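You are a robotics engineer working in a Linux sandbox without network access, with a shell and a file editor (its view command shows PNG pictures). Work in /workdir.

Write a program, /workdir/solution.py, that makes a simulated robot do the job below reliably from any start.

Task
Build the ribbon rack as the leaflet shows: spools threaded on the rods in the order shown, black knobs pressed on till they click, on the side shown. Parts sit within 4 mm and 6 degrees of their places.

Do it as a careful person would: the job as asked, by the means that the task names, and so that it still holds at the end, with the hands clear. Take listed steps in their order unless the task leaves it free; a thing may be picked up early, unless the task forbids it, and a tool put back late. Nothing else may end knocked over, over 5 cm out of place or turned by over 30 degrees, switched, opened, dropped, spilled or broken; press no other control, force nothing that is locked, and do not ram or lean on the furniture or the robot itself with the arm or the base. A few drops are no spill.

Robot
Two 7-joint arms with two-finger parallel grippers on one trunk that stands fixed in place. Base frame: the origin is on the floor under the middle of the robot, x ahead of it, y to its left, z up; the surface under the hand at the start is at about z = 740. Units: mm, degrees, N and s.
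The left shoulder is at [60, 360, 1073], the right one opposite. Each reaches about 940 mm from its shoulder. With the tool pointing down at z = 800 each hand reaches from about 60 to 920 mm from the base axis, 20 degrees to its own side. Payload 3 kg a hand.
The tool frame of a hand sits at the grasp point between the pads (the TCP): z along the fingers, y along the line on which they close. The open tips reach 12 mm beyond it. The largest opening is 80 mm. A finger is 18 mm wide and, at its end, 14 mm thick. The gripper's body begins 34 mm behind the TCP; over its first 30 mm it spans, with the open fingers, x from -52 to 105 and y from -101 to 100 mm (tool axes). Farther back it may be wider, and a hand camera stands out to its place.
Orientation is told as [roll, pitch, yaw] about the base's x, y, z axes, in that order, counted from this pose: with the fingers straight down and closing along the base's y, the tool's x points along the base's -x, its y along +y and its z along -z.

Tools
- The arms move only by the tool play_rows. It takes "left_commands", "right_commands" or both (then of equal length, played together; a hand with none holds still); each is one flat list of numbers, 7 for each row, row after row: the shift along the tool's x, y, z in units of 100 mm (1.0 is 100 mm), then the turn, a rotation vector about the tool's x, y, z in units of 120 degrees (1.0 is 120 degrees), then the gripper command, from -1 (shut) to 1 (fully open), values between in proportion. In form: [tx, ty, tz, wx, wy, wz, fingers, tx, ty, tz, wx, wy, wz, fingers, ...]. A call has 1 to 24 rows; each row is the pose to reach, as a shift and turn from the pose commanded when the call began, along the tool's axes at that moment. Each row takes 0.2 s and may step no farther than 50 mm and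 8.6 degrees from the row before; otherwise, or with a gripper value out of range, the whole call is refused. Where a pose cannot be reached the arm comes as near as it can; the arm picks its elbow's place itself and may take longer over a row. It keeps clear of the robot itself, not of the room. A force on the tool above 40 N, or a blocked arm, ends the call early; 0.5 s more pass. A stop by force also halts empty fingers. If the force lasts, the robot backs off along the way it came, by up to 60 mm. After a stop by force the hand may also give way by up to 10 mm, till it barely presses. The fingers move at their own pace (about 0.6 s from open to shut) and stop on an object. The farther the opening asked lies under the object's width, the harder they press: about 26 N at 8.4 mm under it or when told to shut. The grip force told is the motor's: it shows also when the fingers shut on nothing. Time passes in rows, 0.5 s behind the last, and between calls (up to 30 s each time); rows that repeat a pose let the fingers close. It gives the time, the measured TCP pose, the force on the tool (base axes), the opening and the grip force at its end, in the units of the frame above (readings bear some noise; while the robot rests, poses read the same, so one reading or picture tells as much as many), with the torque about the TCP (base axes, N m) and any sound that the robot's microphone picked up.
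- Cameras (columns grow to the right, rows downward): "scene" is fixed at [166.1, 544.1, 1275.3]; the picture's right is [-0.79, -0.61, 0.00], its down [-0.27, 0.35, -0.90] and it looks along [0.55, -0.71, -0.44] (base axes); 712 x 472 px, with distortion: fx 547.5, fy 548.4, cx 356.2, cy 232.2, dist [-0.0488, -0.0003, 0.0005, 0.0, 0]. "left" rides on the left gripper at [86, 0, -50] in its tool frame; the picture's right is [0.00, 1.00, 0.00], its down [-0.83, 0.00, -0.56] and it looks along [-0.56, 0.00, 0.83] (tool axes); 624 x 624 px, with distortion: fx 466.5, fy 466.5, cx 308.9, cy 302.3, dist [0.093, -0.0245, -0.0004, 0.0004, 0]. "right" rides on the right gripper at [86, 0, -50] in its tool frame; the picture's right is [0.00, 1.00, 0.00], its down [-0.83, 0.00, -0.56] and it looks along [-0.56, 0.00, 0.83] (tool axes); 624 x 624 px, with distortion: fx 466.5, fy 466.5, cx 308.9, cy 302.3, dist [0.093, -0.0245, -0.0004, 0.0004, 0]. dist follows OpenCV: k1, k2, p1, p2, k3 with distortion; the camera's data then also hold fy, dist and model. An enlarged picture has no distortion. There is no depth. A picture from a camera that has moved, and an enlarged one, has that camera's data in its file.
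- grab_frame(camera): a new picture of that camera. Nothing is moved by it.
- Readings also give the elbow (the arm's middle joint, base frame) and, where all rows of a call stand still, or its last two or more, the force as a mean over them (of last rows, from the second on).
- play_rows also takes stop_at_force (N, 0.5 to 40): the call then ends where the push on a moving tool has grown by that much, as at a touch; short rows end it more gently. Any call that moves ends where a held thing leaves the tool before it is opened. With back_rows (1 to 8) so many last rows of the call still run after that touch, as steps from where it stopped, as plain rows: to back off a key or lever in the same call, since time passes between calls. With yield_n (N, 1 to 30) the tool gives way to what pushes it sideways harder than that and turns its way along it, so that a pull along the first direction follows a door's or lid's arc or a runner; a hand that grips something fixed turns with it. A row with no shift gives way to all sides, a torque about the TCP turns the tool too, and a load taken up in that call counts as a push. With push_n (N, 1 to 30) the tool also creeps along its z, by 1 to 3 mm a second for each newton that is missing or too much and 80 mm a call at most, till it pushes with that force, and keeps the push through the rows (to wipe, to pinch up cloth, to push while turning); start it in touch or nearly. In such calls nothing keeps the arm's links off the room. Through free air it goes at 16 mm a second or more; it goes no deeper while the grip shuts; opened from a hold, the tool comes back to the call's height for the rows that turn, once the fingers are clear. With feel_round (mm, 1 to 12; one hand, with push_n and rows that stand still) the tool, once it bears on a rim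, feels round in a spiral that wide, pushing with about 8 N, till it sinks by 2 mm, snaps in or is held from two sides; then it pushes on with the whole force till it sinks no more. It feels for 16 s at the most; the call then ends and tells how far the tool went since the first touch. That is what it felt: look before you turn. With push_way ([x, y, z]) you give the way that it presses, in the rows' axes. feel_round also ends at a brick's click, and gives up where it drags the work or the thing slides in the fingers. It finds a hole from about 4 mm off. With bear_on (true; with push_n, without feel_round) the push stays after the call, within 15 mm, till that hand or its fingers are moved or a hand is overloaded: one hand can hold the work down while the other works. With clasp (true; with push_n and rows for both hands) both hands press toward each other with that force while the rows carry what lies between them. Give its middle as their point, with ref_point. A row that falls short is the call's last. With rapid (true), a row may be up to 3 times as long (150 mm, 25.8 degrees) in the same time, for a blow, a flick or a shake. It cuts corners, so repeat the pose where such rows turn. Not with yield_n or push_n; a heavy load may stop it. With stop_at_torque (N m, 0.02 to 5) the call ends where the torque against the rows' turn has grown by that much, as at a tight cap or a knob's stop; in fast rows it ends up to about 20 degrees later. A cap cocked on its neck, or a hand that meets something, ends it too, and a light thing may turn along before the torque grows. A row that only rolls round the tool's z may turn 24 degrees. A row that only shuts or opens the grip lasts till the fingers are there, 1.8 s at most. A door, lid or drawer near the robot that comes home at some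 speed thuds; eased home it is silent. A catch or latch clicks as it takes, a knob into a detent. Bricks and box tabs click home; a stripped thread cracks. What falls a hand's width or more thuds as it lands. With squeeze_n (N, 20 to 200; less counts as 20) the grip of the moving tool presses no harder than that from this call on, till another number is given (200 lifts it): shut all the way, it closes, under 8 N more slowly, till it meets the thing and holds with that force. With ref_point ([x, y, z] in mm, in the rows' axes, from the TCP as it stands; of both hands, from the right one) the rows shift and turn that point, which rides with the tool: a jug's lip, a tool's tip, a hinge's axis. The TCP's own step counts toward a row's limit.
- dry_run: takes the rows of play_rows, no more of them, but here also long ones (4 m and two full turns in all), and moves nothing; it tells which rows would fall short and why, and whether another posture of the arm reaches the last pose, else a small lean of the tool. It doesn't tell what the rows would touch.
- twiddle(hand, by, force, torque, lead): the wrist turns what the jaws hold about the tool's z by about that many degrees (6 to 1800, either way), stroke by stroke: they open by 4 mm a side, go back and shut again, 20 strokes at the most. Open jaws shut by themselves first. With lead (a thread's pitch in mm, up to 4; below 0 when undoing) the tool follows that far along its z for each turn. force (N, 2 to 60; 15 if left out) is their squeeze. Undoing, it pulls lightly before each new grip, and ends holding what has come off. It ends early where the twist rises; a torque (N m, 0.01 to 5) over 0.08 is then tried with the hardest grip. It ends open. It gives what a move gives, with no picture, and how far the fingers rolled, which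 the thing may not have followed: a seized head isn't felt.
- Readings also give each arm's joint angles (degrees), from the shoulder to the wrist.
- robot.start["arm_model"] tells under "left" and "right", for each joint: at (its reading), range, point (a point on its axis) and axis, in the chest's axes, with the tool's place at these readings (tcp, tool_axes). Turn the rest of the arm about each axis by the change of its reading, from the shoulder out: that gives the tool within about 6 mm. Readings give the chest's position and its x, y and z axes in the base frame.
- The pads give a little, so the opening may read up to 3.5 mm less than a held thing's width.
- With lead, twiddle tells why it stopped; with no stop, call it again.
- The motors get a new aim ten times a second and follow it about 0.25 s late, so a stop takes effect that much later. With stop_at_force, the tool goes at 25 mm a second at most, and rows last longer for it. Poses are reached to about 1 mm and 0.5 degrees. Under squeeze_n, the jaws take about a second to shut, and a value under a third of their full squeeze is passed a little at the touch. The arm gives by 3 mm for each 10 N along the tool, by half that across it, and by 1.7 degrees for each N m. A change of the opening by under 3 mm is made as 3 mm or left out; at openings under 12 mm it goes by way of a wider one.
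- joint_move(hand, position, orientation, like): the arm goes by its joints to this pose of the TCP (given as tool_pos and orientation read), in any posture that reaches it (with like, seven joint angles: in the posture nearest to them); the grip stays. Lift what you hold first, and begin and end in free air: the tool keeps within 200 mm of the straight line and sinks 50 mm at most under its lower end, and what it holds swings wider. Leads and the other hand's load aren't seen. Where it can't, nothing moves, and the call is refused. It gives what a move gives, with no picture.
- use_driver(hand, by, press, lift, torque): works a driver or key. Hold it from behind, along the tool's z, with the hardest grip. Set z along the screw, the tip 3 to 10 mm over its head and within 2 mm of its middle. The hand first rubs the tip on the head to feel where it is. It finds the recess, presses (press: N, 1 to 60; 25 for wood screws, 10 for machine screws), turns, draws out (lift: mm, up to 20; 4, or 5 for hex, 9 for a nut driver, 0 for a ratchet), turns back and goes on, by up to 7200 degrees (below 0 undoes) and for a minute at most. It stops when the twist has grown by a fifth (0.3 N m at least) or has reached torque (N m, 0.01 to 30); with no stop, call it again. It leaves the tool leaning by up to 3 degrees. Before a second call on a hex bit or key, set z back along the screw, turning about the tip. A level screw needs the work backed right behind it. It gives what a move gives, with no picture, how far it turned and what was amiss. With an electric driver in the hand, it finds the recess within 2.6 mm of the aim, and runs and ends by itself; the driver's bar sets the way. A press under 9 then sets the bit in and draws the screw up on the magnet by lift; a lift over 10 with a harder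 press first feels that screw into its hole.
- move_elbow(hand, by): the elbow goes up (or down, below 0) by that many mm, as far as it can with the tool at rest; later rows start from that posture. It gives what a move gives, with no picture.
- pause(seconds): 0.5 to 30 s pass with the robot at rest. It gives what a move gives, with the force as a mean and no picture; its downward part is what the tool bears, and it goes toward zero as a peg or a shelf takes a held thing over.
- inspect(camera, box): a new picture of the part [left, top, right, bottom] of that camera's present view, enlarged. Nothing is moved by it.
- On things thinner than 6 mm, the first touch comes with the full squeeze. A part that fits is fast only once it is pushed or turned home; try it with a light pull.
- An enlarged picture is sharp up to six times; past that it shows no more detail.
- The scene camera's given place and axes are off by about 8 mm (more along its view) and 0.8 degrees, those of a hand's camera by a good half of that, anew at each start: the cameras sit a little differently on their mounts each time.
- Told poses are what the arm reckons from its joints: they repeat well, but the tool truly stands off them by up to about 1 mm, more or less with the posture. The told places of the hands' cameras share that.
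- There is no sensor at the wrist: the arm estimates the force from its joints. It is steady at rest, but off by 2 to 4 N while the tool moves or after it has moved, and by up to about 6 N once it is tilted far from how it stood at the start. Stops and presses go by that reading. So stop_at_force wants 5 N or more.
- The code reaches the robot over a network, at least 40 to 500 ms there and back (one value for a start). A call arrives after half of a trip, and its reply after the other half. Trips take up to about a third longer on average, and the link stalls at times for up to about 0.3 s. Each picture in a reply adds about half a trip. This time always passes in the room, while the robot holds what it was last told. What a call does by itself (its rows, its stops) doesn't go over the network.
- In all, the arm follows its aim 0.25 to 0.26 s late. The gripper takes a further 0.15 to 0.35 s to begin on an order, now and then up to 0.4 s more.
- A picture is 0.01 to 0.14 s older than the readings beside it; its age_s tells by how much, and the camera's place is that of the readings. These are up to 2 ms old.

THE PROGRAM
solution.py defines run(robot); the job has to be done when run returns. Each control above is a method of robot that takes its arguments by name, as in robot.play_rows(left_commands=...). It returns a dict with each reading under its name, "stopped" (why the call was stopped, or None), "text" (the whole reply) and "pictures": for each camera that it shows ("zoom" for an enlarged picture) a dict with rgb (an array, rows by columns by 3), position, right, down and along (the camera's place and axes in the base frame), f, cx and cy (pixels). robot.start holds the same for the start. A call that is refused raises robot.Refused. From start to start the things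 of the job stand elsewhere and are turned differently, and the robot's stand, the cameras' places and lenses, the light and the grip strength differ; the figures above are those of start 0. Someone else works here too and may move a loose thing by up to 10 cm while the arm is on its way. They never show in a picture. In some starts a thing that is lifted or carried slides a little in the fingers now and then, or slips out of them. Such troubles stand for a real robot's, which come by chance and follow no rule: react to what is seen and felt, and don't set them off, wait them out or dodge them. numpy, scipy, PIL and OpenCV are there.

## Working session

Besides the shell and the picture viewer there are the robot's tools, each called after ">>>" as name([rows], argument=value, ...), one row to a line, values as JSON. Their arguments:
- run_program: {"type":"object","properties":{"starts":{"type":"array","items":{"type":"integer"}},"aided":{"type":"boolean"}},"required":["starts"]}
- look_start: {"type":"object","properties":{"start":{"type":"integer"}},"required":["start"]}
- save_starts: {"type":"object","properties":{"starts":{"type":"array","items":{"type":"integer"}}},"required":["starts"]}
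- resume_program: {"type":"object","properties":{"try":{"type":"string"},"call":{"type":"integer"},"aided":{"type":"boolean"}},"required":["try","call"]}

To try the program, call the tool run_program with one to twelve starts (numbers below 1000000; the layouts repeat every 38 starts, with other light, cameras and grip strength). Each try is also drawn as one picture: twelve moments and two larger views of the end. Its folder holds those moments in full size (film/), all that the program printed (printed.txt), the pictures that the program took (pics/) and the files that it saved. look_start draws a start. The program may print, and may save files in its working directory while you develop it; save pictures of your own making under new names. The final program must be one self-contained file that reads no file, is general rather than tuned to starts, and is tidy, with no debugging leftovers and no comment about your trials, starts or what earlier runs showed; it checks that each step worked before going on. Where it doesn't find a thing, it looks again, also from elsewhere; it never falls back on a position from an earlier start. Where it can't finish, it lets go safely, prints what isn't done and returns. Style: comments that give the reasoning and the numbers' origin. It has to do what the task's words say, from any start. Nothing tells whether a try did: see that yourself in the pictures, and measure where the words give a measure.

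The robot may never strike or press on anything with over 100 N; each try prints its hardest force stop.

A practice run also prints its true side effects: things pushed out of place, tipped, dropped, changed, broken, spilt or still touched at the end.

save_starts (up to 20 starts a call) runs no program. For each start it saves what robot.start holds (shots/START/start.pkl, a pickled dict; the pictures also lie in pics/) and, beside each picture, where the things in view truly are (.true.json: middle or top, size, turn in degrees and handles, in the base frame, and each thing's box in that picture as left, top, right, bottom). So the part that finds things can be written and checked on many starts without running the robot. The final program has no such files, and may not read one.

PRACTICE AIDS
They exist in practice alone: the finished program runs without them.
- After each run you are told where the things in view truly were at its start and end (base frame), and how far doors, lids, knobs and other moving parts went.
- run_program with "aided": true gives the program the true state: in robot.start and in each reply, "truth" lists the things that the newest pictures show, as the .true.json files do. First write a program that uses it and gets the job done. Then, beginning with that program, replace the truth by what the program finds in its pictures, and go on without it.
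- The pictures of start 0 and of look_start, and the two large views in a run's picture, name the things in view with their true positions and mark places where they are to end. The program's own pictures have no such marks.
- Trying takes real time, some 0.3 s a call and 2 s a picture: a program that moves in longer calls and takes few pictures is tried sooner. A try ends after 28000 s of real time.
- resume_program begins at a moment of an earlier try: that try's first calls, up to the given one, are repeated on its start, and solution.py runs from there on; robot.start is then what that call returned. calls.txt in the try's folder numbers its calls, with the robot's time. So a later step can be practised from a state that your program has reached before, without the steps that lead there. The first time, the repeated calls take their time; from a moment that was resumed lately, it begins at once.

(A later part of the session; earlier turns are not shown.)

View /workdir/runs/051_start37/film.png

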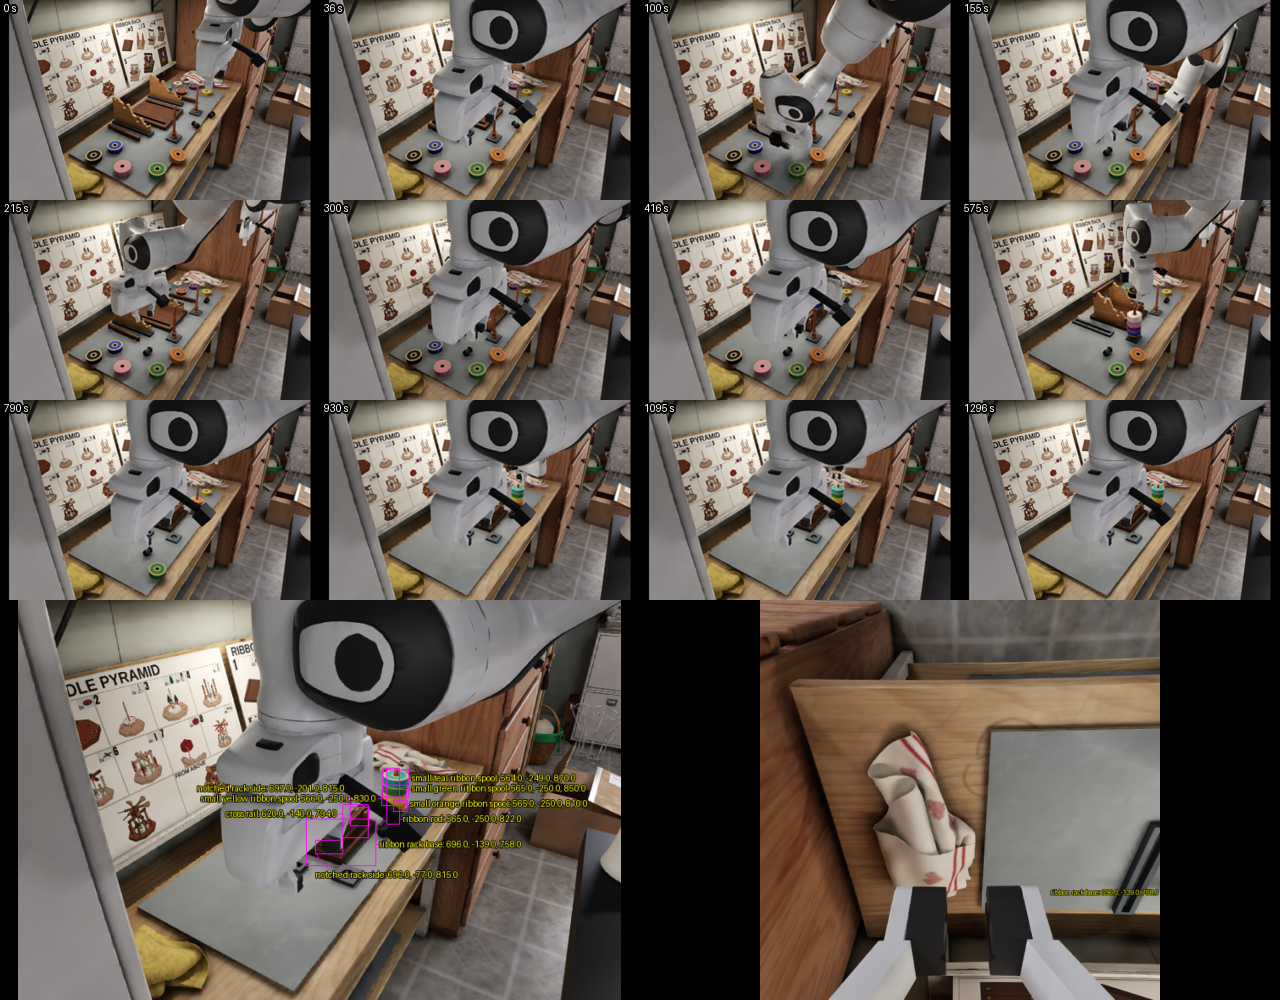

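```bash
cd /workdir && grep -n "slipped\|TROUBLE\|CHECKPOINT 1[89]" runs/051_start37/log.txt | tail -14; sed -n '/CHECKPOINT 19/,$p' runs/051_start37/log.txt | grep -v "peaks\|ratio" | cut -c1-170 | head -70; cat show.py
```

```text
584:TROUBLE the blue has slipped out of the left hand
968:TROUBLE the yellow is not where it was
1026:CHECKPOINT 18 call 437 t 859.8 clock 1913
1057:CHECKPOINT 19 call 455 t 892.9 clock 1954
1075:TROUBLE the knob has slipped out of the right hand
1203:TROUBLE no grip takes the knob to its place
1231:TROUBLE no grip takes the knob to its place
1257:TROUBLE no grip takes the knob to its place
1282:TROUBLE no grip takes the knob to its place
1307:TROUBLE no grip takes the knob to its place
1332:TROUBLE no grip takes the knob to its place
1358:TROUBLE no grip takes the knob to its place
CHECKPOINT 19 call 455 t 892.9 clock 1954
costs [1.4]
pick knob right cost 1.4 [  0.   2.   8.  69. -69.  69.] 40 tool z [-0. -0. -1.] t 892.9
  fingers right 40 -> 40.2 grip 0.0 F [1.  1.7 0.2] 
  swing right [632.9 -81.7 894.2] err [-0.  -0.7  0.3 -0.1 -0.   0.2] gap 40.2 [  31   33   -6   97    7   62 -113] dq 1.1 t 899.6 
  swing right [604.  104.3 838.3] err [-0.5  0.   0.2  0.2  0.1  0.1] gap 40.2 [ 45  46  -6  86   5  49 -52] dq 1.5 t 901.9 
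  view v121 call 459 seen-aim [-0.29  0.61 -0.28] [ 0.07 -0.15 -0.04]
   confirm knob support 1.0 share 1.0 True moved [-1.2 -0.   0.1  0.   0.1 -0. ] at [602.9  95.7 761. ]
  rows right [603.1 103.8 803.4] err [-0.1 -0.2  0.1  0.1  0.   0.1] F [0.5 0.3 0.4] gap 40.2 [ 44  49  -5  85   5  46 -52] {'stop_at_force': 10.0} 
  view v122 call 461 seen-aim [ 0.39  0.11 -0.04] [ 0.09 -0.15 -0.15]
   confirm knob support 0.99 share 1.0 True moved [ 0.1  0.   0.2 -0.   0.  -0. ] at [603.   95.5 761. ]
  rows right [602.7 104.  763.8] err [-0.5  0.4 -0.3  0.1 -0.   0.2] F [-0.7 -0.8  0.2] gap 40.2 [ 44  54  -4  83   5  43 -52] {'stop_at_force': 10.0} 
  fingers right 0 -> 22.4 grip 42.9 F [-1.  -1.   0.4] 
  rows right [603.1 103.9 798.7] err [-0.4 -0.  -0.2  0.1 -0.   0.2] F [-0.8  1.1 -0.7] gap 22.4 [ 44  50  -4  85   4  46 -52]  
  view v123 call 465 seen-aim [-0.15  0.44  0.35] [ 0.1  -0.14 -0.16]
   hold knob support 0.89 moved [ 0.12  1.08  0.37 -0.03  0.42  0.09]
  swing right [544.9   1.5 942.8] err [-0.1 -0.1  0.1 -0.2 -0.1 -0.1] gap 22.4 [ 21  36   7  87  29  89 -85] dq 0.4 t 915.1 
  swing right [548.2 -67.8 966. ] err [ 108.5 -137.4  122.3   -1.6   40.4   31. ] gap 0.0 [  11   31    9   94   33   93 -103] dq 35.6 t 916.6 {'stopped': 'stopped (right
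TROUBLE the knob has slipped out of the right hand
  fingers right 12.0 -> 11.9 grip 0.1 F [-1.2 -0.7 -1.5] 
  swing right [510.4 -68.8 962.3] err [-0.7  0.1 -0.5 -0.   0.   0. ] gap 11.9 [ 20  16   7 112  18  72 -35] dq 0.2 t 924.8 
  swing right [473.4 -69.9 980.8] err [ 0.2  0.5  0.5 -0.  -0.1 -0. ] gap 11.9 [ 29   1   5 131   3  52  33] dq 0.4 t 927.3 
  view v124 call 473 seen-aim [-0.33  0.35 -0.36] [ 0.14 -0.15 -0.01]
  swing right [ 516.1 -136.   981.2] err [-0.6 -0.1  0.1 -0.  -0.2  0. ] gap 11.9 [ 24   1   3 130  -3  52 -36] dq 22.2 t 930.1 
  view v125 call 475 seen-aim [0.36 0.21 0.03] [ 0.29 -0.05  0.01]
  swing right [515.4  -3.8 981.2] err [ 0.6 -0.1  0.1 -0.  -0.1  0. ] gap 11.9 [ 45  11  -8 119   7  50  97] dq 0.8 t 934.4 
  view v126 call 477 seen-aim [-0.25  0.65 -0.16] [ 0.   -0.03 -0.01]
   spot knob [ 565.6 -206.2  761. ] support 0.74 share 1.0 False
   spot knob [ 525.9 -251.2  761. ] support 0.24 share 0.59 False
   spot knob [703.3 264.8 756.6] support 0.51 share 1.0 False
   spot knob [ 556.8 -207.4  761. ] support 0.48 share 1.0 False
   spot knob [450.8 161.  752. ] support 0.35 share 1.0 False
   spot knob [446.  187.8 752. ] support 0.47 share 1.0 False
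   spot knob [693.4 256.7 755.4] support 0.51 share 1.0 False
   spot knob [ 452.1 -101.3  756. ] support 0.2 share 1.0 False
   spot knob [445.4 262.4 752. ] support 0.34 share 1.0 False
   spot knob [ 563.  -201.8  764.4] support 0.87 share 0.44 True
   spot knob [ 444.  -419.8  752. ] support 0.55 share 1.0 False
   spot knob [ 449.1 -538.4  752. ] support 0.67 share 0.84 False
   spot knob [ 451.7 -467.2  752. ] support 0.68 share 1.0 False
   spot knob [ 453.2 -441.5  752. ] support 0.67 share 1.0 False
   spot knob [ 444.9 -365.2  752. ] support 0.55 share 1.0 False
   hunt knob [604.  96. 761.] z [-0.01 -1.    0.  ] 0.0 [(np.float32(0.0), np.float64(1.0), False), (np.float32(0.0), np.float64(0.74), False), (np.float32(0.0), np.float
   hunt knob [ 566. -202.  768.] z [ 0.01  0.09 -1.  ] 0.46 [(np.float32(0.4), np.float64(1.0), False), (np.float32(0.43), np.float64(1.0), False), (np.float32(0.61), np.
   hunt knob [ 566. -202.  768.] z [ 0.01  0.09 -1.  ] 0.46 [(np.float32(0.4), np.float64(1.0), False), (np.float32(0.43), np.float64(1.0), False), (np.float32(0.61), np.
   hunt knob [ 563. -194.  765.] z [-0.35  0.62  0.71] 0.45 [(np.float32(0.45), np.float64(1.0), False), (np.float32(0.29), np.float64(1.0), False), (np.float32(0.8), np.
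   hunt knob [ 603. -199.  785.] z [ 0.55 -0.3  -0.78] 0.48 [(np.float32(0.42), np.float64(1.0), False), (np.float32(0.58), np.float64(0.78), np.True_), (np.float32(0.45)
  swing right [ 567.3 -309.4 1013. ] err [-0.6 -0.5  0.5 -0.1 -0.   0.2] gap 11.9 [  8  -3  -3 131   4  51  35] dq 0.2 t 955.2 
  swing right [ 450.4 -558.5 1030.1] err [-0.4 -0.3 -0.1 -0.3 -0.1 -0. ] gap 11.9 [-30 -16   3 142   1  54 -28] dq 0.8 t 957.5 
  swing left [ 552.9   94.5 1071.3] err [-0.4 -0.3 -0.5 -0.  -0.1 -0.1] gap 62.6 [ 18   5   9 111   2  69  27] dq 6.4 t 959.7 
  swing left [ 547.7 -118.3 1046.1] err [ 0.3  0.2 -0.1 -0.2 -0.2 -0. ] gap 62.6 [37 33  7 73  6 84 42] dq 0.9 t 961.7 
  view v127 call 482 seen-aim [-0.27 -0.17  0.08] [ 0.21 -0.21 -0.04]
   spot knob [ 566.  -207.3  761. ] support 0.69 share 1.0 False
   spot knob [ 525.8 -261.6  761. ] support 0.33 share 0.81 False
   spot knob [447.9  85.8 752. ] support 0.43 share 0.87 False
   spot knob [ 450.2 -175.5  756. ] support 0.37 share 1.0 False
   spot knob [452.7  44.5 756.5] support 0.38 share 1.0 False
  swing left [ 598.5  130.9 1003.9] err [-0.5 -0.7  0.3 -0.1  0.  -0.1] gap 62.6 [ 22  15   0 107   4  68  20] dq 2.5 t 965.9 
  view v128 call 484 seen-aim [ 0.25 -0.88 -0.56] [0.18 0.02 0.07]
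  swing left [621.3 195.4 978.2] err [ 0.2  0.1  0.4 -0.  -0.1  0. ] gap 62.6 [ 19  14  -2 114  -2  56 -32] dq 0.7 t 969.2 
  view v129 call 486 seen-aim [-0.08  0.42 -0.57] [ 0.01 -0.03  0.01]
  swing left [635.2  64.1 970.7] err [ 0.4  0.4 -0.7 -0.  -0.  -0. ] gap 62.6 [ 32  23  -6 102   8  55  82] dq 1.9 t 973.2 
  view v130 call 488 seen-aim [ 0.19 -0.31  0.51] [ 0.15 -0.05 -0.03]
   spot knob [719.2 265.3 752. ] support 0.41 share 1.0 False
   spot knob [692.5 255.2 754. ] support 0.47 share 1.0 False
  swing left [636.7 139.2 895.3] err [ 0.6  0.5  0.4 -0.   0.1  0. ] gap 62.6 [ 19  30   0 102  10  60  33] dq 0.7 t 976.1 
  view v131 call 490 seen-aim [-0.93  0.23 -0.08] [ 0.07 -0.01 -0.02]
   spot knob [597.3 224.4 761. ] support 0.19 share 1.0 False
  swing left [ 449.7  281.6 1030.2] err [ 0.3 -0.2 -0.2 -0.   0.1 -0. ] gap 62.6 [ 12 -23   0 149   0  54  12] dq 0.2 t 979.1 
  swing right [ 544.  -379.  1041.6] err [ 0.7 -0.1  0.2 -0.1  0.1  0.2] gap 11.9 [ -7  -5   4 128   3  64  -4] dq 1.2 t 981.5 
import sys; sys.path.insert(0,'/workdir')
import lib; from lib import *
from PIL import Image
def im(f,box=None,size=416):
    v=load_view(f); x=Image.fromarray(np.uint8(np.clip(v.raw['rgb'],0,255)))
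    return (x.crop(box) if box else x).resize((size,size))
fs=sys.argv[2:]
n=len(fs); out=Image.new('RGB',(416*min(n,3),416*((n+2)//3)))
for i,f in enumerate(fs): out.paste(im('runs/'+f+'.pkl'),(416*(i%3),416*(i//3)))
out.save(sys.argv[1])
```

```bash
cd /workdir && cat src/p2_kit.py
```

```text
# --------------------------------------------------------------------------
# The kit and the room.  All sizes were measured in enlarged pictures.
# --------------------------------------------------------------------------

BENCH_Z, MAT_Z = 740.0, 749.0
# The mat's frame: its origin lies on the mat midway between the sides' stands,
# x points to the back wall, y to the left.
MAT_X, MAT_Y = (-236.0, 104.0), (-377.5, 379.5)
BENCH_FRONT = -285.0
STANDS = (138.0, -138.0)                       # y of the stands that hold the sides
HOLDERS = ((-180.0, 110.0), (-180.0, -110.0))  # the blocks in which the rods stand

# The base's frame, which is the rack's: x toward the tall end, y to the left.
SLOT_Y, SLOT_FLOOR, BASE_TOP = 62.25, 4.0, 18.0
# A side's upper outline as (x, height over its foot).  The rail seats are 13 wide
# and 8 deep; the rods' notches are U-shaped and widen at the mouth.
SIDE_OUTLINE = [(-90, 45), (-82.5, 45), (-82.5, 37), (-69.5, 37), (-69.5, 45), (-62, 45),
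                (-49, 66), (-41, 66), (-37.5, 61), (-37.5, 49), (-34.5, 44), (-25.5, 44),
                (-22.5, 49), (-22.5, 61), (-19, 66), (-8, 70), (9, 111), (19, 111),
                (22.5, 106), (22.5, 94), (25.5, 89), (34.5, 89), (37.5, 94), (37.5, 106),
                (41, 111), (51, 113), (62, 125), (69.5, 125), (69.5, 117), (82.5, 117),
                (82.5, 125), (90, 125)]
# A rail's outline, with the notches that go over the sides.
RAIL_OUTLINE = [(-80, 0), (-68.5, 0), (-68.5, 6), (-55.5, 6), (-55.5, 0), (55.5, 0), (55.5, 6),
                (68.5, 6), (68.5, 0), (80, 0), (80, 20), (-80, 20)]
# The leaflet's order, from the rod's wooden head to the black knob.
SPOOL_ORDER = {'upper': ('blue', 'purple', 'pink', 'white', 'black'),
               'lower': ('red', 'orange', 'yellow', 'green', 'teal')}

# Turned parts as (radius, z).  A knob is shaped like the rod's own head; z runs from
# its closed end to the flange with the socket.
KNOB_PROFILE = [(0, 0), (9, 0), (12, 2.5), (12, 12.5), (7, 14.5), (7, 28.5), (11, 30.5),
                (11, 32), (0, 32)]
ROD_PROFILE = KNOB_PROFILE[:-1] + [(5, 32), (5, 144.5), (3.5, 146), (0, 146)]
KNOB_LENGTH, ROD_LENGTH = 32.0, 146.0
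LOADED_LENGTH = 167.0          # knob home: the two necks then lie as far apart as the slots
SPOOL_RADIUS, SPOOL_HEIGHT = 28.0, 20.0
SPOOL_PLAY = LOADED_LENGTH - 2 * KNOB_LENGTH - 5 * SPOOL_HEIGHT
SPOOL_RINGS = (6.1, 11.1, 22.8, 28.0)   # hole, card, coloured label, card

# The parts' places in the rack's frame.  A rail sinks into a seat by its own notch's 6 mm,
# and a rod's knob goes to the right, which is -y.
SIDE_PLACES = {'right': shift(0, -SLOT_Y, SLOT_FLOOR), 'left': shift(0, SLOT_Y, SLOT_FLOOR)}
RAIL_PLACES = {which: flat_pose(x, 0, SLOT_FLOOR + seat - 6, 90)
               for which, x, seat in (('rear', 76, 117), ('front', -76, 37))}
ROD_PLACES = {which: shift(x, LOADED_LENGTH / 2, SLOT_FLOOR + height) @ turn('x', 90)
              for which, x, height in (('upper', 30, 95), ('lower', -30, 50))}
KNOB_PLACE = shift(z=LOADED_LENGTH) @ turn('x', 180)      # in its rod's frame


def side_slab(x0, x1, *tops):
    """A convex piece of a side between x0 and x1 under the given upper corners."""
    return [(x, y, z) for x, z in ((x0, 0), (x1, 0), *tops) for y in (-6, 6)]


def heap(*outline):
    """A crumpled cloth beside the mat: low at its hem, higher within."""
    middle = np.mean(outline, 0)
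    return [(*(middle + (corner - middle) * size), z) for corner in outline
            for size, z in ((1, -20), (1, 8), (0.75, 35))]


SOLIDS = {kind: [Solid(corners) for corners in pieces] for kind, pieces in {
    'base': [box((-102, 102), (-85, 85), (0, BASE_TOP))],
    'side': [side_slab(-90, -62, (-90, 45), (-62, 45)),
             side_slab(-62, -8, (-62, 45), (-49, 66), (-8, 70)),
             side_slab(-8, 51, (-8, 70), (9, 111), (51, 113)),
             side_slab(51, 90, (51, 113), (62, 125), (90, 125))],
    'rail': [box((-80, 80), (-6, 6), (0, 20))],
    'spool': [lathe((SPOOL_RADIUS, -10), (SPOOL_RADIUS, 10))],
    'knob': [lathe(*KNOB_PROFILE[1:5]), lathe(*KNOB_PROFILE[4:6]), lathe(*KNOB_PROFILE[5:8])],
    'rod': [lathe(*ROD_PROFILE[1:5]), lathe(*ROD_PROFILE[4:6]), lathe(*ROD_PROFILE[5:8]),
            lathe(*ROD_PROFILE[8:11])],
    'loaded rod': [lathe((12, 0), (12, LOADED_LENGTH)),
                   lathe((SPOOL_RADIUS, 32), (SPOOL_RADIUS, 135))],
    'stand': [box((-99, 99), (-17.3, 17.3), (0, 12))],
    'holder': [box((-24, 24), (-24, 24), (0, 9))],
    'mat': [box(MAT_X, MAT_Y, (-30, 0))],
    'bench': [box((-900, 300), (-900, 900), (-60, BENCH_Z - MAT_Z))],
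    'room': [box((102, 300), (-475, 475), (76, 106)),                    # the leaflet's ledge
             [(x, y, z) for x, z in ((121, 100), (193, 390), (300, 390), (300, 100))
              for y in (-475, 475)],                                     # leaflets
             box((195, 300), (-600, 600), (-60, 900)),                   # back wall
             box((0, 300), (-600, 600), (515, 900)),                     # shelf with its lamp
             box((-340, 300), (-900, -565), (-60, 1200)),                # cabinet
             box((-340, 300), (565, 900), (-60, 1200))],                 # left wall
    'unseen': [box((-260, 120), (-420, 420), (-60, 160))],
    'elbow room': [box((-110, 110), (-110, 110), (-110, 110))],
    'over the rack': [box((-125, 125), (-105, 105), (-900, 900))],
    'before the mat': [box((-900, -225), (-900, 900), (-900, 900))],
    'cloths': [heap((-105, 452), (-65, 402), (50, 422), (90, 490), (75, 560), (-40, 600)),
               heap((-95, -390), (-30, -387), (25, -397), (62, -415), (72, -450), (40, -570),
                    (-230, -570), (-230, -440))],
}.items()}
# The mat as it is laid out at the start.
SOLIDS['layout'] = [Solid(solid.corners + (0, y, 0))
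                    for solid in SOLIDS['side'] + SOLIDS['stand'] for y in STANDS]
BOARDS, SMALL_PARTS = ('side', 'rail'), ('spool', 'rail', 'knob')
SKINS = {kind: np.vstack([solid.skin(6) for solid in SOLIDS[kind]])
         for kind in ('base', 'side', 'loaded rod', *SMALL_PARTS)}


def middle_of(kind):
    corners = np.vstack([solid.corners for solid in SOLIDS[kind]])
    return (corners.min(0) + corners.max(0)) / 2


def resting(kind, point, yaw, roll=0):
    """The pose of a part that lies with its middle over the point; unrolled, a board stands."""
    T = turn('y', 90 * (kind in ('knob', 'loaded rod'))) @ turn('x', roll) @ shift(*-middle_of(kind))
    return flat_pose(*point, yaw) @ raised(T, -carry(T, SKINS[kind])[:, 2].min())


class Thing:
    """Something whose shape is known, with its pose as last seen."""

    def __init__(self, kind, at, name=None):
        self.kind, self.name = kind, name or kind
        self.carrier = None      # the part that it is built on, or the arm that holds it
        self.place = at          # its pose on the carrier, or else in the room
        self.witnesses = []      # the views that showed how it lies, if it lies askew
        self.haunts = {}         # the poses that it was taken from and is bound for

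    @property
    def at(self):
        return self.carrier.at @ self.place if self.carrier else self.place

    @at.setter
    def at(self, T):
        self.place = inv(self.carrier.at) @ T if self.carrier else T

    def join(self, carrier):
        """From now on it moves with the carrier; with None it is loose again."""
        at = self.at
        self.carrier, self.witnesses = carrier, []
        self.at = at

    @property
    def solids(self):
        return SOLIDS[self.kind]

    @property
    def middle(self):
        return carry(self.at, middle_of(self.kind))

    @property
    def skin(self):
        return carry(self.at, SKINS[self.kind])

    def is_at(self, wanted, distance, angle):
        """Is it within so many mm and degrees of this pose, or of one that looks the same?"""
        T = inv(wanted) @ self.at
        x, z = angle_between(T[:3, 0], X_AXIS), angle_between(T[:3, 2], Z_AXIS)
        slant = {'side': max(x, z), 'rail': max(min(x, 180 - x), z),
                 'spool': min(z, 180 - z)}.get(self.kind, z)
        middle = middle_of(self.kind)
        return np.linalg.norm(carry(T, middle) - middle) < distance and slant < angle


def clearance(points, radii, things, enough=40.0):
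    """The smallest gap between some balls (radius 0 for points) and the things."""
    middle = (points.min(0) + points.max(0)) / 2
    spread = np.linalg.norm(points.max(0) - middle) + np.max(radii)
    gap = enough
    for thing in things:
        back, local = inv(thing.at), None
        centre = carry(back, middle)
        for solid in thing.solids:
            if (solid.normals @ centre + solid.offsets).max() - spread < gap:
                local = carry(back, points) if local is None else local
                gap = min(gap, (solid.distance(local) - radii).min())
    return gap
```

```bash
cd /workdir && python show.py v/a.png 051_start37/v126 051_start37/v127 051_start37/v152 051_start37/v155 051_start37/v158 051_start37/v160 && cat src/p6_stock.py
```

```text
# --------------------------------------------------------------------------
# Keeping track of the parts
# --------------------------------------------------------------------------

GROUND = ('mat', 'bench')
# A label's colour over that of the card around it, which takes the light and the cast out.
LABELS = {'red': (0.88, 0.27, 0.36), 'orange': (1.07, 0.74, 0.47), 'yellow': (1.10, 1.14, 0.65),
          'green': (0.36, 0.83, 0.56), 'teal': (0.30, 0.93, 1.19), 'blue': (0.28, 0.46, 1.21),
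          'purple': (0.52, 0.31, 1.09), 'pink': (1.11, 0.87, 1.35), 'white': (1.16, 1.34, 1.77),
          'black': (0.20, 0.22, 0.28)}
# How far from where it was seen a part may be taken up again, as x, y, z and turns about them.
# Spools and knobs may lean over the mat's edge.
SPREADS = {'base': (4, 4, 0.7, 0.2, 0.2, 2), 'rail': (9, 4, 1, 1, 1, 2),
           'spool': (4, 4, 2, 6, 6, 0.01), 'knob': (3, 3, 3, 4, 12, 0.01),
           'side': (2, 2, 1, 1, 0.3, 0.5), 'rod': (2, 2, 1, 1.5, 1.5, 0.01),
           'loaded rod': (3, 3, 3, 2, 2, 0.01), 'layout': (4, 4, 4, 0.4, 0.4, 1)}
# The share of edges borne out: a part in plain view has over 0.8, a look-alike up to 0.7.
SURE, LIKELY = 0.78, 0.55
FALLEN = 0.62      # for several views together, which never agree quite as well
# How a fallen part may lie, as (step of yaw, pitches, rolls): level, or else leaning.
ATTITUDES = {'side': [(5, [0], [0, 90, -90]), (6, [0, 10, -10], range(-105, 106, 15))],
             'rail': [(4, [0], [0, 90]), (5, range(8, 65, 8), [0, 90])],
             'spool': [(15, [0, 90], [0]), (20, range(15, 76, 15), [0])],
             'knob': [(15, [0, 90, 180], [0]), (20, [50, 70, 115, 135], [0])],
             'loaded rod': [(5, [0, 90], [0]), (5, range(50, 83, 8), [0])]}


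def label_colour(view, spool):
    """The name of the colour on the face that the view shows."""
    face = 10 * np.sign(carry(inv(spool.at), view.pose[:3, 3])[2])
    points = [carry(spool.at, ring(radius, face, 48)) for radius in (17, 25.4)]
    shown = view.shows(points[0]) & view.shows(points[1])
    if not shown.any():
        return None
    label, card = (view.colour(p[shown]) + 5 for p in points)
    log('    ratio', label / card)  #DBG
    # A bright picture clips, so colours are only compared up to 245.
    return min(LABELS, key=lambda name: np.linalg.norm(
        np.log(np.minimum(label, 245) / np.minimum(card * LABELS[name], 245))))


def looks_right(edges, least):
    """Are the edges there, and has the thing the colour that it should?"""
    view, thing = edges.view, edges.thing
    if edges.support < least:
        return False
    if thing.name in LABELS:
        return label_colour(view, thing) == thing.name
    if thing.kind == 'knob':
        shade = view.colours(edges.pixels[None] * 0.7 + edges.pixels.mean(0) * 0.3)[0]
        return np.median(shade, 0).max() < 0.6 * np.median(view.image)
    if thing.kind == 'rail':
        # Wooden; and if its outline leaves doubt, it must not run on like a strip of the bench.
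        def along(*xs):
            return carry(thing.at, [(x, 0, 10) for x in xs]) + (0, 0, 6)

        red, _, blue = view.colour(along(*range(-70, 71, 10)))
        steps = [np.log((view.colour(along(72 * end)) + 10) / (view.colour(along(94 * end)) + 10))
                 for end in (1, -1) if view.shows(along(72 * end, 94 * end)).all()]
        ends = edges.support > 0.86 or all(np.linalg.norm(step) > 0.15 for step in steps)
        return red > 1.05 * blue and ends
    return True


def joint_support(matches):
    """The share of a thing's edges that several views bear out; nothing if they show few."""
    counts = np.array([len(edges.points) for edges in matches])
    if sum(edges.share for edges in matches) < 0.3 * len(matches):
        return 0.0
    return counts @ [edges.support for edges in matches] / counts.sum()


class Stock(Ways):
    """Finds the parts and keeps their places up to date."""

    def __init__(self, robot):
        super().__init__(robot)
        self.mat = self.base = None
        self.rods = []
        # The parts whose places are not known.
        self.astray = ([Thing('spool', None, colour) for colour in LABELS]
                       + [Thing(kind, None) for kind in ('rail', 'rail', 'knob', 'knob')])

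    def named(self, name):
        return [part for part in self.parts + self.astray if part.name == name]

    def lose(self, part):
        part.join(None)
        self.parts.remove(part)
        self.astray.append(part)

    def regain(self, part, at):
        part.at = at
        self.astray.remove(part)
        self.parts.append(part)
        log('   found', part.name, (inv(self.mat.at) @ np.r_[part.middle, 1])[:3].round(1), 'x', part.at[:3, 0].round(2), 'z', part.at[:3, 2].round(2))  #DBG

    def in_the_way(self):
        """What may hide something from a camera."""
        return self.parts + [thing for thing in self.furniture if thing.kind in ('stand', 'holder')]

    def level_at(self, point):
        """The height of the mat, or of the bench beside it."""
        x, y, _ = carry(inv(self.mat.at), point)
        return MAT_Z if MAT_X[0] < x < MAT_X[1] and MAT_Y[0] < y < MAT_Y[1] else BENCH_Z

    def levelled(self, part):
        """The nearest pose in which the part would rest on the mat, the bench or the base."""
        up, foot = part.at[2, :3], part.middle
        if part.kind in BOARDS or abs(up[2]) > 0.7:
            level_up = up * (np.abs(up) == np.abs(up).max())
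        else:
            level_up = np.r_[unit(up[:2]), 0]
            if part.kind == 'knob':      # it lies on its head; the mat's edge may prop its flange
                foot, flange = carry(part.at, [(0, 0, 10), (0, 0, KNOB_LENGTH)])
                level_up[2] = 0.3 * (self.level_at(flange) > self.level_at(foot))
        R = part.at[:3, :3] @ Rotation.align_vectors([up], [level_up])[0].as_matrix()
        T = pose(R, part.middle) @ shift(*-middle_of(part.kind))
        levels = [self.level_at(foot)]
        if clearance(np.array([(*foot[:2], MAT_Z + 9)]), 0, [self.base]) < 0:
            levels = [MAT_Z + BASE_TOP] + [MAT_Z + SLOT_FLOOR] * (part.kind == 'side')
        return raised(T, min(levels - carry(T, SKINS[part.kind])[:, 2].min(), key=abs))

    def rest(self, edges):
        """One view tells height poorly, so a loose part that nearly lies level is taken to."""
        part = edges.thing
        if part.kind in ('base', 'rod') or part.carrier or part.witnesses:
            return edges
        twin = Thing(part.kind, self.levelled(part))
        if not part.is_at(twin.at, 6, 12 if part.kind == 'knob' else 5):
            return edges
        spins_unseen = part.kind not in BOARDS and abs(twin.at[2, 2]) > 0.7
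        rested = fit(twin, edges.view, [other for other in self.in_the_way() if other is not part],
                     (3, 3, 0.1, 0.1, 0.1, 0.01 if spins_unseen else 3), shift(*twin.middle))
        if rested.support < edges.support - 0.2:
            return edges
        part.at, rested.thing = twin.at, part
        return rested

    def spot(self, view, kind):
        """Level parts of this kind that the view shows and that are not known, as matched edges."""
        known = self.in_the_way()
        if kind == 'spool':
            guesses = [[T] for T in Plan(view, MAT_Z + 20).likely_places(kind, 10, [0], 12)]
        elif kind == 'knob':
            guesses = []
            for spot in Plan(view, MAT_Z + 10, known).dark_spots():
                x, y, _ = carry(inv(self.mat.at), spot)
                if BENCH_FRONT - 10 < x < MAT_X[1] and abs(y) < MAT_Y[1] + 30 and len(guesses) < 8:
                    p = [*spot[:2], self.level_at(spot)]
                    # A spot lies nearer to a lying knob's head than to its flange.
                    lying = [Thing(kind, resting(kind, p, yaw) @ shift(z=4))
                             for yaw in range(0, 360, 30)]
                    guesses.append([self.levelled(knob) for knob in lying]
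                                   + [shift(*p), raised(shift(*p), KNOB_LENGTH) @ turn('x', 180)])
        else:
            plan = Plan(view, MAT_Z + 20, known)
            guesses = [[T] for T in plan.likely_places(kind, 20, np.arange(-90, 90, 2.5), 6)]
        found = []
        for poses in guesses:
            if self.is_taken(Thing(kind, poses[0]), found):
                continue
            fits = [fit(Thing(kind, T), view, known, SPREADS[kind]) for T in poses]
            edges = self.rest(max(fits, key=lambda edges: edges.support))
            if kind == 'rail' and edges.support > LIKELY:
                edges = self.slide_along(edges, known)
            log('   spot', kind, edges.thing.middle.round(1), 'support', round(edges.support, 2), 'share', round(edges.share, 2), looks_right(edges, SURE))  #DBG
            if edges.share > 0.6 and looks_right(edges, SURE):
                found += [] if self.is_taken(edges.thing, found) else [edges]
        return sorted(found, key=lambda edges: -edges.support)

    def is_taken(self, thing, found=()):
        """Would the thing lie in another, or off the bench?"""
        others = self.in_the_way() + [edges.thing for edges in found]
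        x, y, _ = carry(inv(self.mat.at), thing.middle)
        return (not (BENCH_FRONT - 15 < x < 190 and abs(y) < 560)
                or clearance(thing.middle[None], 0, others) < 3)

    def slide_along(self, edges, others):
        """A rail's long edges also fit where it has slid along them, so try other places too."""
        rail, best = edges.thing, edges
        for x in sorted(range(-108, 109, 9), key=abs) if edges.support < 0.93 else ():
            twin = Thing('rail', rail.at @ shift(x))
            found = fit(twin, edges.view, [other for other in others if other is not rail],
                        (3, 0.7, 0.3, 0.2, 0.1, 0.5), twin.at)
            if found.support > best.support + 0.06 and found.share > 0.7 * edges.share:
                best = found
        log('   along', round(edges.support, 2), round(best.support, 2), untwist(inv(rail.at) @ best.thing.at).round(1))  #DBG
        rail.at, best.thing = best.thing.at, rail
        return best

    def confirm(self, part, view, spread=None):
        """Refit a part: True if it is there, False if it is gone, None if the view cannot tell."""
        before = part.at
        edges = self.rest(fit_views(part, [view] + part.witnesses, self.in_the_way(),
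                                    SPREADS[part.kind] if spread is None else spread)[0])
        if part.kind == 'rail' and not part.carrier and not part.witnesses:
            edges = self.slide_along(edges, self.in_the_way())
        there = looks_right(edges, LIKELY)
        log('   confirm', part.name, 'support', round(edges.support, 2), 'share', round(edges.share, 2), there, 'moved', untwist(inv(before) @ part.at).round(1), 'at', part.middle.round(1))  #DBG
        if not there or len(edges.points) < 30:
            part.at = before
            return False if edges.share > 0.6 else None
        return True

    def take_stock(self, view, *but):
        """Strike off the small parts that are gone from their places, and add those that show."""
        for part in self.things(*but):
            if part.kind in SMALL_PARTS and not part.carrier:
                in_view = Edges(view, part, self.in_the_way()).share > 0.8
                if in_view and self.confirm(part, view) is False:
                    self.lose(part)
        for kind in SMALL_PARTS:
            if any(part.kind == kind for part in self.astray):
                for edges in self.spot(view, kind):
                    name = label_colour(view, edges.thing) if kind == 'spool' else kind
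                    for part in [part for part in self.astray if part.name == name][:1]:
                        self.regain(part, edges.thing.at)

    # ---- the first look round

    def find_mat(self, view):
        """Place the mat by its edges, holders and stands, and with it the room."""
        places = Plan(view, MAT_Z + 6).likely_places('layout', 6, np.arange(-5, 5.5, 1), 4)
        fits = [fit(Thing('layout', T), view, [], SPREADS['layout']) for T in places]
        best = max(fits, key=lambda edges: edges.support * min(edges.share, 0.4), default=None)
        log('   mat', np.round([(e.support, e.share) for e in fits], 2).tolist())  #DBG
        if best is None or best.support < 0.5 or best.share < 0.25:
            return False
        self.lay_out(flat_pose(*best.thing.at[:2, 3], MAT_Z, heading(best.thing.at[:3, 0])))
        return True

    def lay_out(self, M):
        """Set down all that goes with the mat's pose."""
        self.mat = Thing('mat', M)
        self.furniture = ([self.mat] + [Thing(kind, M) for kind in ('bench', 'room', 'cloths')]
                          + [Thing('stand', M @ shift(y=y)) for y in STANDS]
                          + [Thing('holder', M @ shift(x, y)) for x, y in HOLDERS])
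        self.base = Thing('base', M @ shift(x=-20))
        self.rods = [Thing('rod', M @ shift(x, y)) for x, y in HOLDERS]
        self.parts = [self.base, *self.rods] + [Thing('side', M @ shift(y=y)) for y in STANDS]
        self.bad_ground = [Thing('before the mat', M), Thing('over the rack', self.base.at)]
        self.bad_ground[1].join(self.base)
        self.lane = carry(M, [(-200, y, 0) for y in (-140, 0, 140)])
        for arm in self.arms:
            arm.parked = arm.posture_over(M[1, 3] + 420 * arm.outward)

    def find_base(self, view, ahead):
        """Find the base, with what is built on it; of its two like ends, take that lying ahead."""
        base, before, found = self.base, self.base.at, []
        others = [thing for thing in self.in_the_way() if base not in (thing, thing.carrier)]
        plan = Plan(view, MAT_Z + BASE_TOP, others)
        for base.at in plan.likely_places('base', BASE_TOP, ahead + np.arange(-90, 90, 2.5), 6):
            edges = fit(base, view, self.in_the_way(), SPREADS['base'])
            log('   spot base', base.middle.round(1), round(heading(base.at[:3, 0]), 1), 'support', round(edges.support, 2), 'share', round(edges.share, 2))  #DBG
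            if edges.share > 0.25 and edges.support > 0.65:
                found.append((edges.support, base.at))
        base.at = max(found, key=lambda pair: pair[0], default=(0, before))[1]
        return bool(found)

    def calibrate(self, arm, views):
        """Find how the camera sits on the hand: each spool must lie at one place in all views."""
        spools, matches = [], []
        for view in views:
            for edges in self.spot(view, 'spool'):
                name = edges.thing.name = label_colour(view, edges.thing)
                same = [spool for spool in spools if spool.name == name
                        and np.linalg.norm(spool.middle - edges.thing.middle) < 25]
                spools += [] if same else [edges.thing]
                # Keep the matched points where they are on the spool as it was first seen.
                edges.thing = (same or [edges.thing])[0]
                matches.append(edges)
        for _ in range(2):
            guesses = []
            for spool in spools:
                if angle_between(spool.at[:3, 2], Z_AXIS) < 3:
                    spool.at = shift(*spool.middle[:2], MAT_Z + SPOOL_HEIGHT / 2)
                    guesses.append(Guess(spool, (9, 9, 0.5, 0.3, 0.3, 0.01)))
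                else:
                    guesses.append(Guess(spool, (9, 9, 5, 5, 5, 0.01)))
            adjust(guesses, matches, arm)
            log('  calibrated', arm.side, arm.mount, [round(float(np.median(np.abs(e.misses))), 2) for e in matches])  #DBG
            # A spool that was moved between two views does not fit, and is left out.
            matches = [edges for edges in matches if np.median(np.abs(edges.misses)) < 1]
        return len(matches) - len({edges.thing for edges in matches}) >= 4

    def overviews(self, arms):
        """Pictures of the middle of the mat, and of each arm's own half from several sides."""
        for arm, (x, y, distance, yaw, slant) in itertools.product(arms, (
                (-135, 20, 390, 0, 20), (-80, 270, 350, 0, 24), (-70, 270, 330, -50, 30),
                (-70, 270, 320, 60, 30), (-100, 280, 230, 20, 20))):
            targets = carry(self.mat.at, [(x - back, y * arm.outward, 0) for back in (0, 30, 60)])
            poses = [camera_pose(target, distance, yaw * arm.outward, slant) for target in targets]
            if not arm.held and self.go_to(arm, poses):
                yield arm.look()

    def first_look(self):
        """Find the mat, set up both cameras and take stock."""
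        left, right = self.arms
        for arm, x, y in ((left, 640, -40), (right, 640, -40), (left, 660, 60), (right, 660, -140)):
            if self.go_to(arm, [camera_pose(np.array([x, y, MAT_Z]), 410, 0, 20)]):
                if self.find_mat(arm.look()):
                    break
        else:
            raise Trouble('the mat with the kit is nowhere to be seen')
        views = {}
        for arm in (arm, arm.partner):
            views[arm] = list(self.overviews([arm]))
            if not self.calibrate(arm, views[arm]):
                raise Trouble(f'the {arm.side} camera sees too few spools to be set up')
        self.find_mat(views[arm][0])
        # The rack is built with its tall end to the back or, on a crosswise base, to the right.
        if not any(self.find_base(view, -45) for view in views[left] + views[right]):
            raise Trouble('the base is nowhere to be seen')
        for pair in itertools.zip_longest(views[left], views[right]):
            for view in filter(None, pair):
                self.take_stock(view)

    # ---- parts that have fallen or were moved

    def nearest_arms(self, point):
        return sorted(self.arms, key=lambda arm: np.linalg.norm(arm.tool[:3, 3] - point))

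    def views_of(self, point, distance, yaws, slants=(45, 35)):
        """Pictures of a point from aslant, along those of these headings that an arm manages."""
        for arm, yaw in itertools.product(self.nearest_arms(point), yaws):
            poses = [camera_pose(point, distance, yaw, slant) for slant in slants]
            if not arm.held and self.go_to(arm, poses):
                yield arm.look()

    def guesses(self, part, views, centre):
        """Lists of poses that a fallen part may have, those that are cheapest to find first."""
        yield list(part.haunts.values())
        ground = [thing for thing in self.things() if thing.kind != 'room']
        # It may also have slid under something that stands out from the rack or a rod.
        reliefs = [Relief(centre, things)
                   for things in (ground, [thing for thing in ground if not thing.carrier])]
        for step, pitches, rolls in ATTITUDES[part.kind]:
            attitudes = [turn('z', yaw) @ turn('y', pitch) @ turn('x', roll) for yaw, pitch, roll
                         in itertools.product(range(0, 360, step), pitches, rolls)]
            for relief in reliefs:
                yield [T for view in views
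                       for T in relief.likely_poses(view, part.kind, attitudes, 6)]

    def refine(self, part, views, at):
        """Fit a twin of the part to the views, starting from this pose."""
        twin = Thing(part.kind, at, part.name)
        for spread in ((4, 4, 4, 5, 5, 4), (1.5, 1.5, 1.5, 1.5, 1.5, 1.5)):
            matches = fit_views(twin, views, self.in_the_way(), spread)
        return matches

    def right_way_round(self, part, views, matches):
        """A rail differs from its upturned self only by the notches, a rod by its knob's colour."""
        at = matches[0].thing.at
        upturned = at @ shift(*2 * middle_of(part.kind)) @ turn('x', 180)
        if part.kind == 'rail':
            return max(matches, self.refine(part, views, upturned), key=joint_support)
        if part.kind == 'loaded rod':
            head, knob = (sum(view.colour(carry(T, ring(5, 7))).sum() for view in views)
                          for T in (at, upturned))
            matches[0].thing.at = at if knob < head else upturned
        return matches

    def could_rest(self, thing):
        """Does it lie free, and touch other things on all sides of its middle?"""
        skin, things = thing.skin[::2], self.things()
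        gaps = np.min([solid.distance(carry(inv(other.at), skin))
                       for other in things for solid in other.solids], 0)
        reach = (skin[gaps < 5] - thing.middle) @ ring(1, 0, 8).T
        return not self.is_taken(thing) and (reach > -8).any(0).all()

    def hunt(self, part, centre):
        """Look from three sides for a part that may lie anyhow near this point."""
        centre = np.array([*centre[:2], MAT_Z + 20])
        views = list(itertools.islice(
            self.views_of(centre, 310, (0, 65, -65, 35, -35, 100, -100), (30, 20, 40)), 3))
        for view in views:
            self.take_stock(view)
        if part not in self.astray or len(views) < 2:
            return
        for count, poses in enumerate(self.guesses(part, views, centre)):
            fits = [self.refine(part, views, T) for T in poses]
            for matches in sorted(fits, key=joint_support, reverse=True):
                twin = matches[0].thing
                log('   hunt', part.name, twin.middle.round(), 'z', twin.at[:3, 2].round(2), round(joint_support(matches), 2), [(round(e.support, 2), round(e.share, 2), looks_right(e, LIKELY)) for e in matches], self.could_rest(twin))  #DBG
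                if joint_support(matches) < FALLEN:
                    break
                if (any(looks_right(edges, LIKELY) for edges in matches)
                        and (count == 0 or self.could_rest(twin))):
                    self.regain(part, self.right_way_round(part, views, matches)[0].thing.at)
                    part.witnesses = [] if part.is_at(self.levelled(part), 3, 3) else views
                    return

    def seek(self, part):
        """Find a part that is astray: where it was last, else anywhere on the mat."""
        if part.at is not None:
            self.hunt(part, part.middle)
        views = self.overviews(self.arms)
        while part in self.astray and part.kind in SMALL_PARTS and (view := next(views, None)):
            self.take_stock(view)
        tiles = carry(self.mat.at, box((-170, -10), (-290, -100, 100, 290), (0,)))
        if part.at is not None:
            tiles = sorted(tiles, key=lambda centre: np.linalg.norm(centre - part.middle))
        for centre in tiles:
            if part in self.astray:
                self.hunt(part, centre)
```

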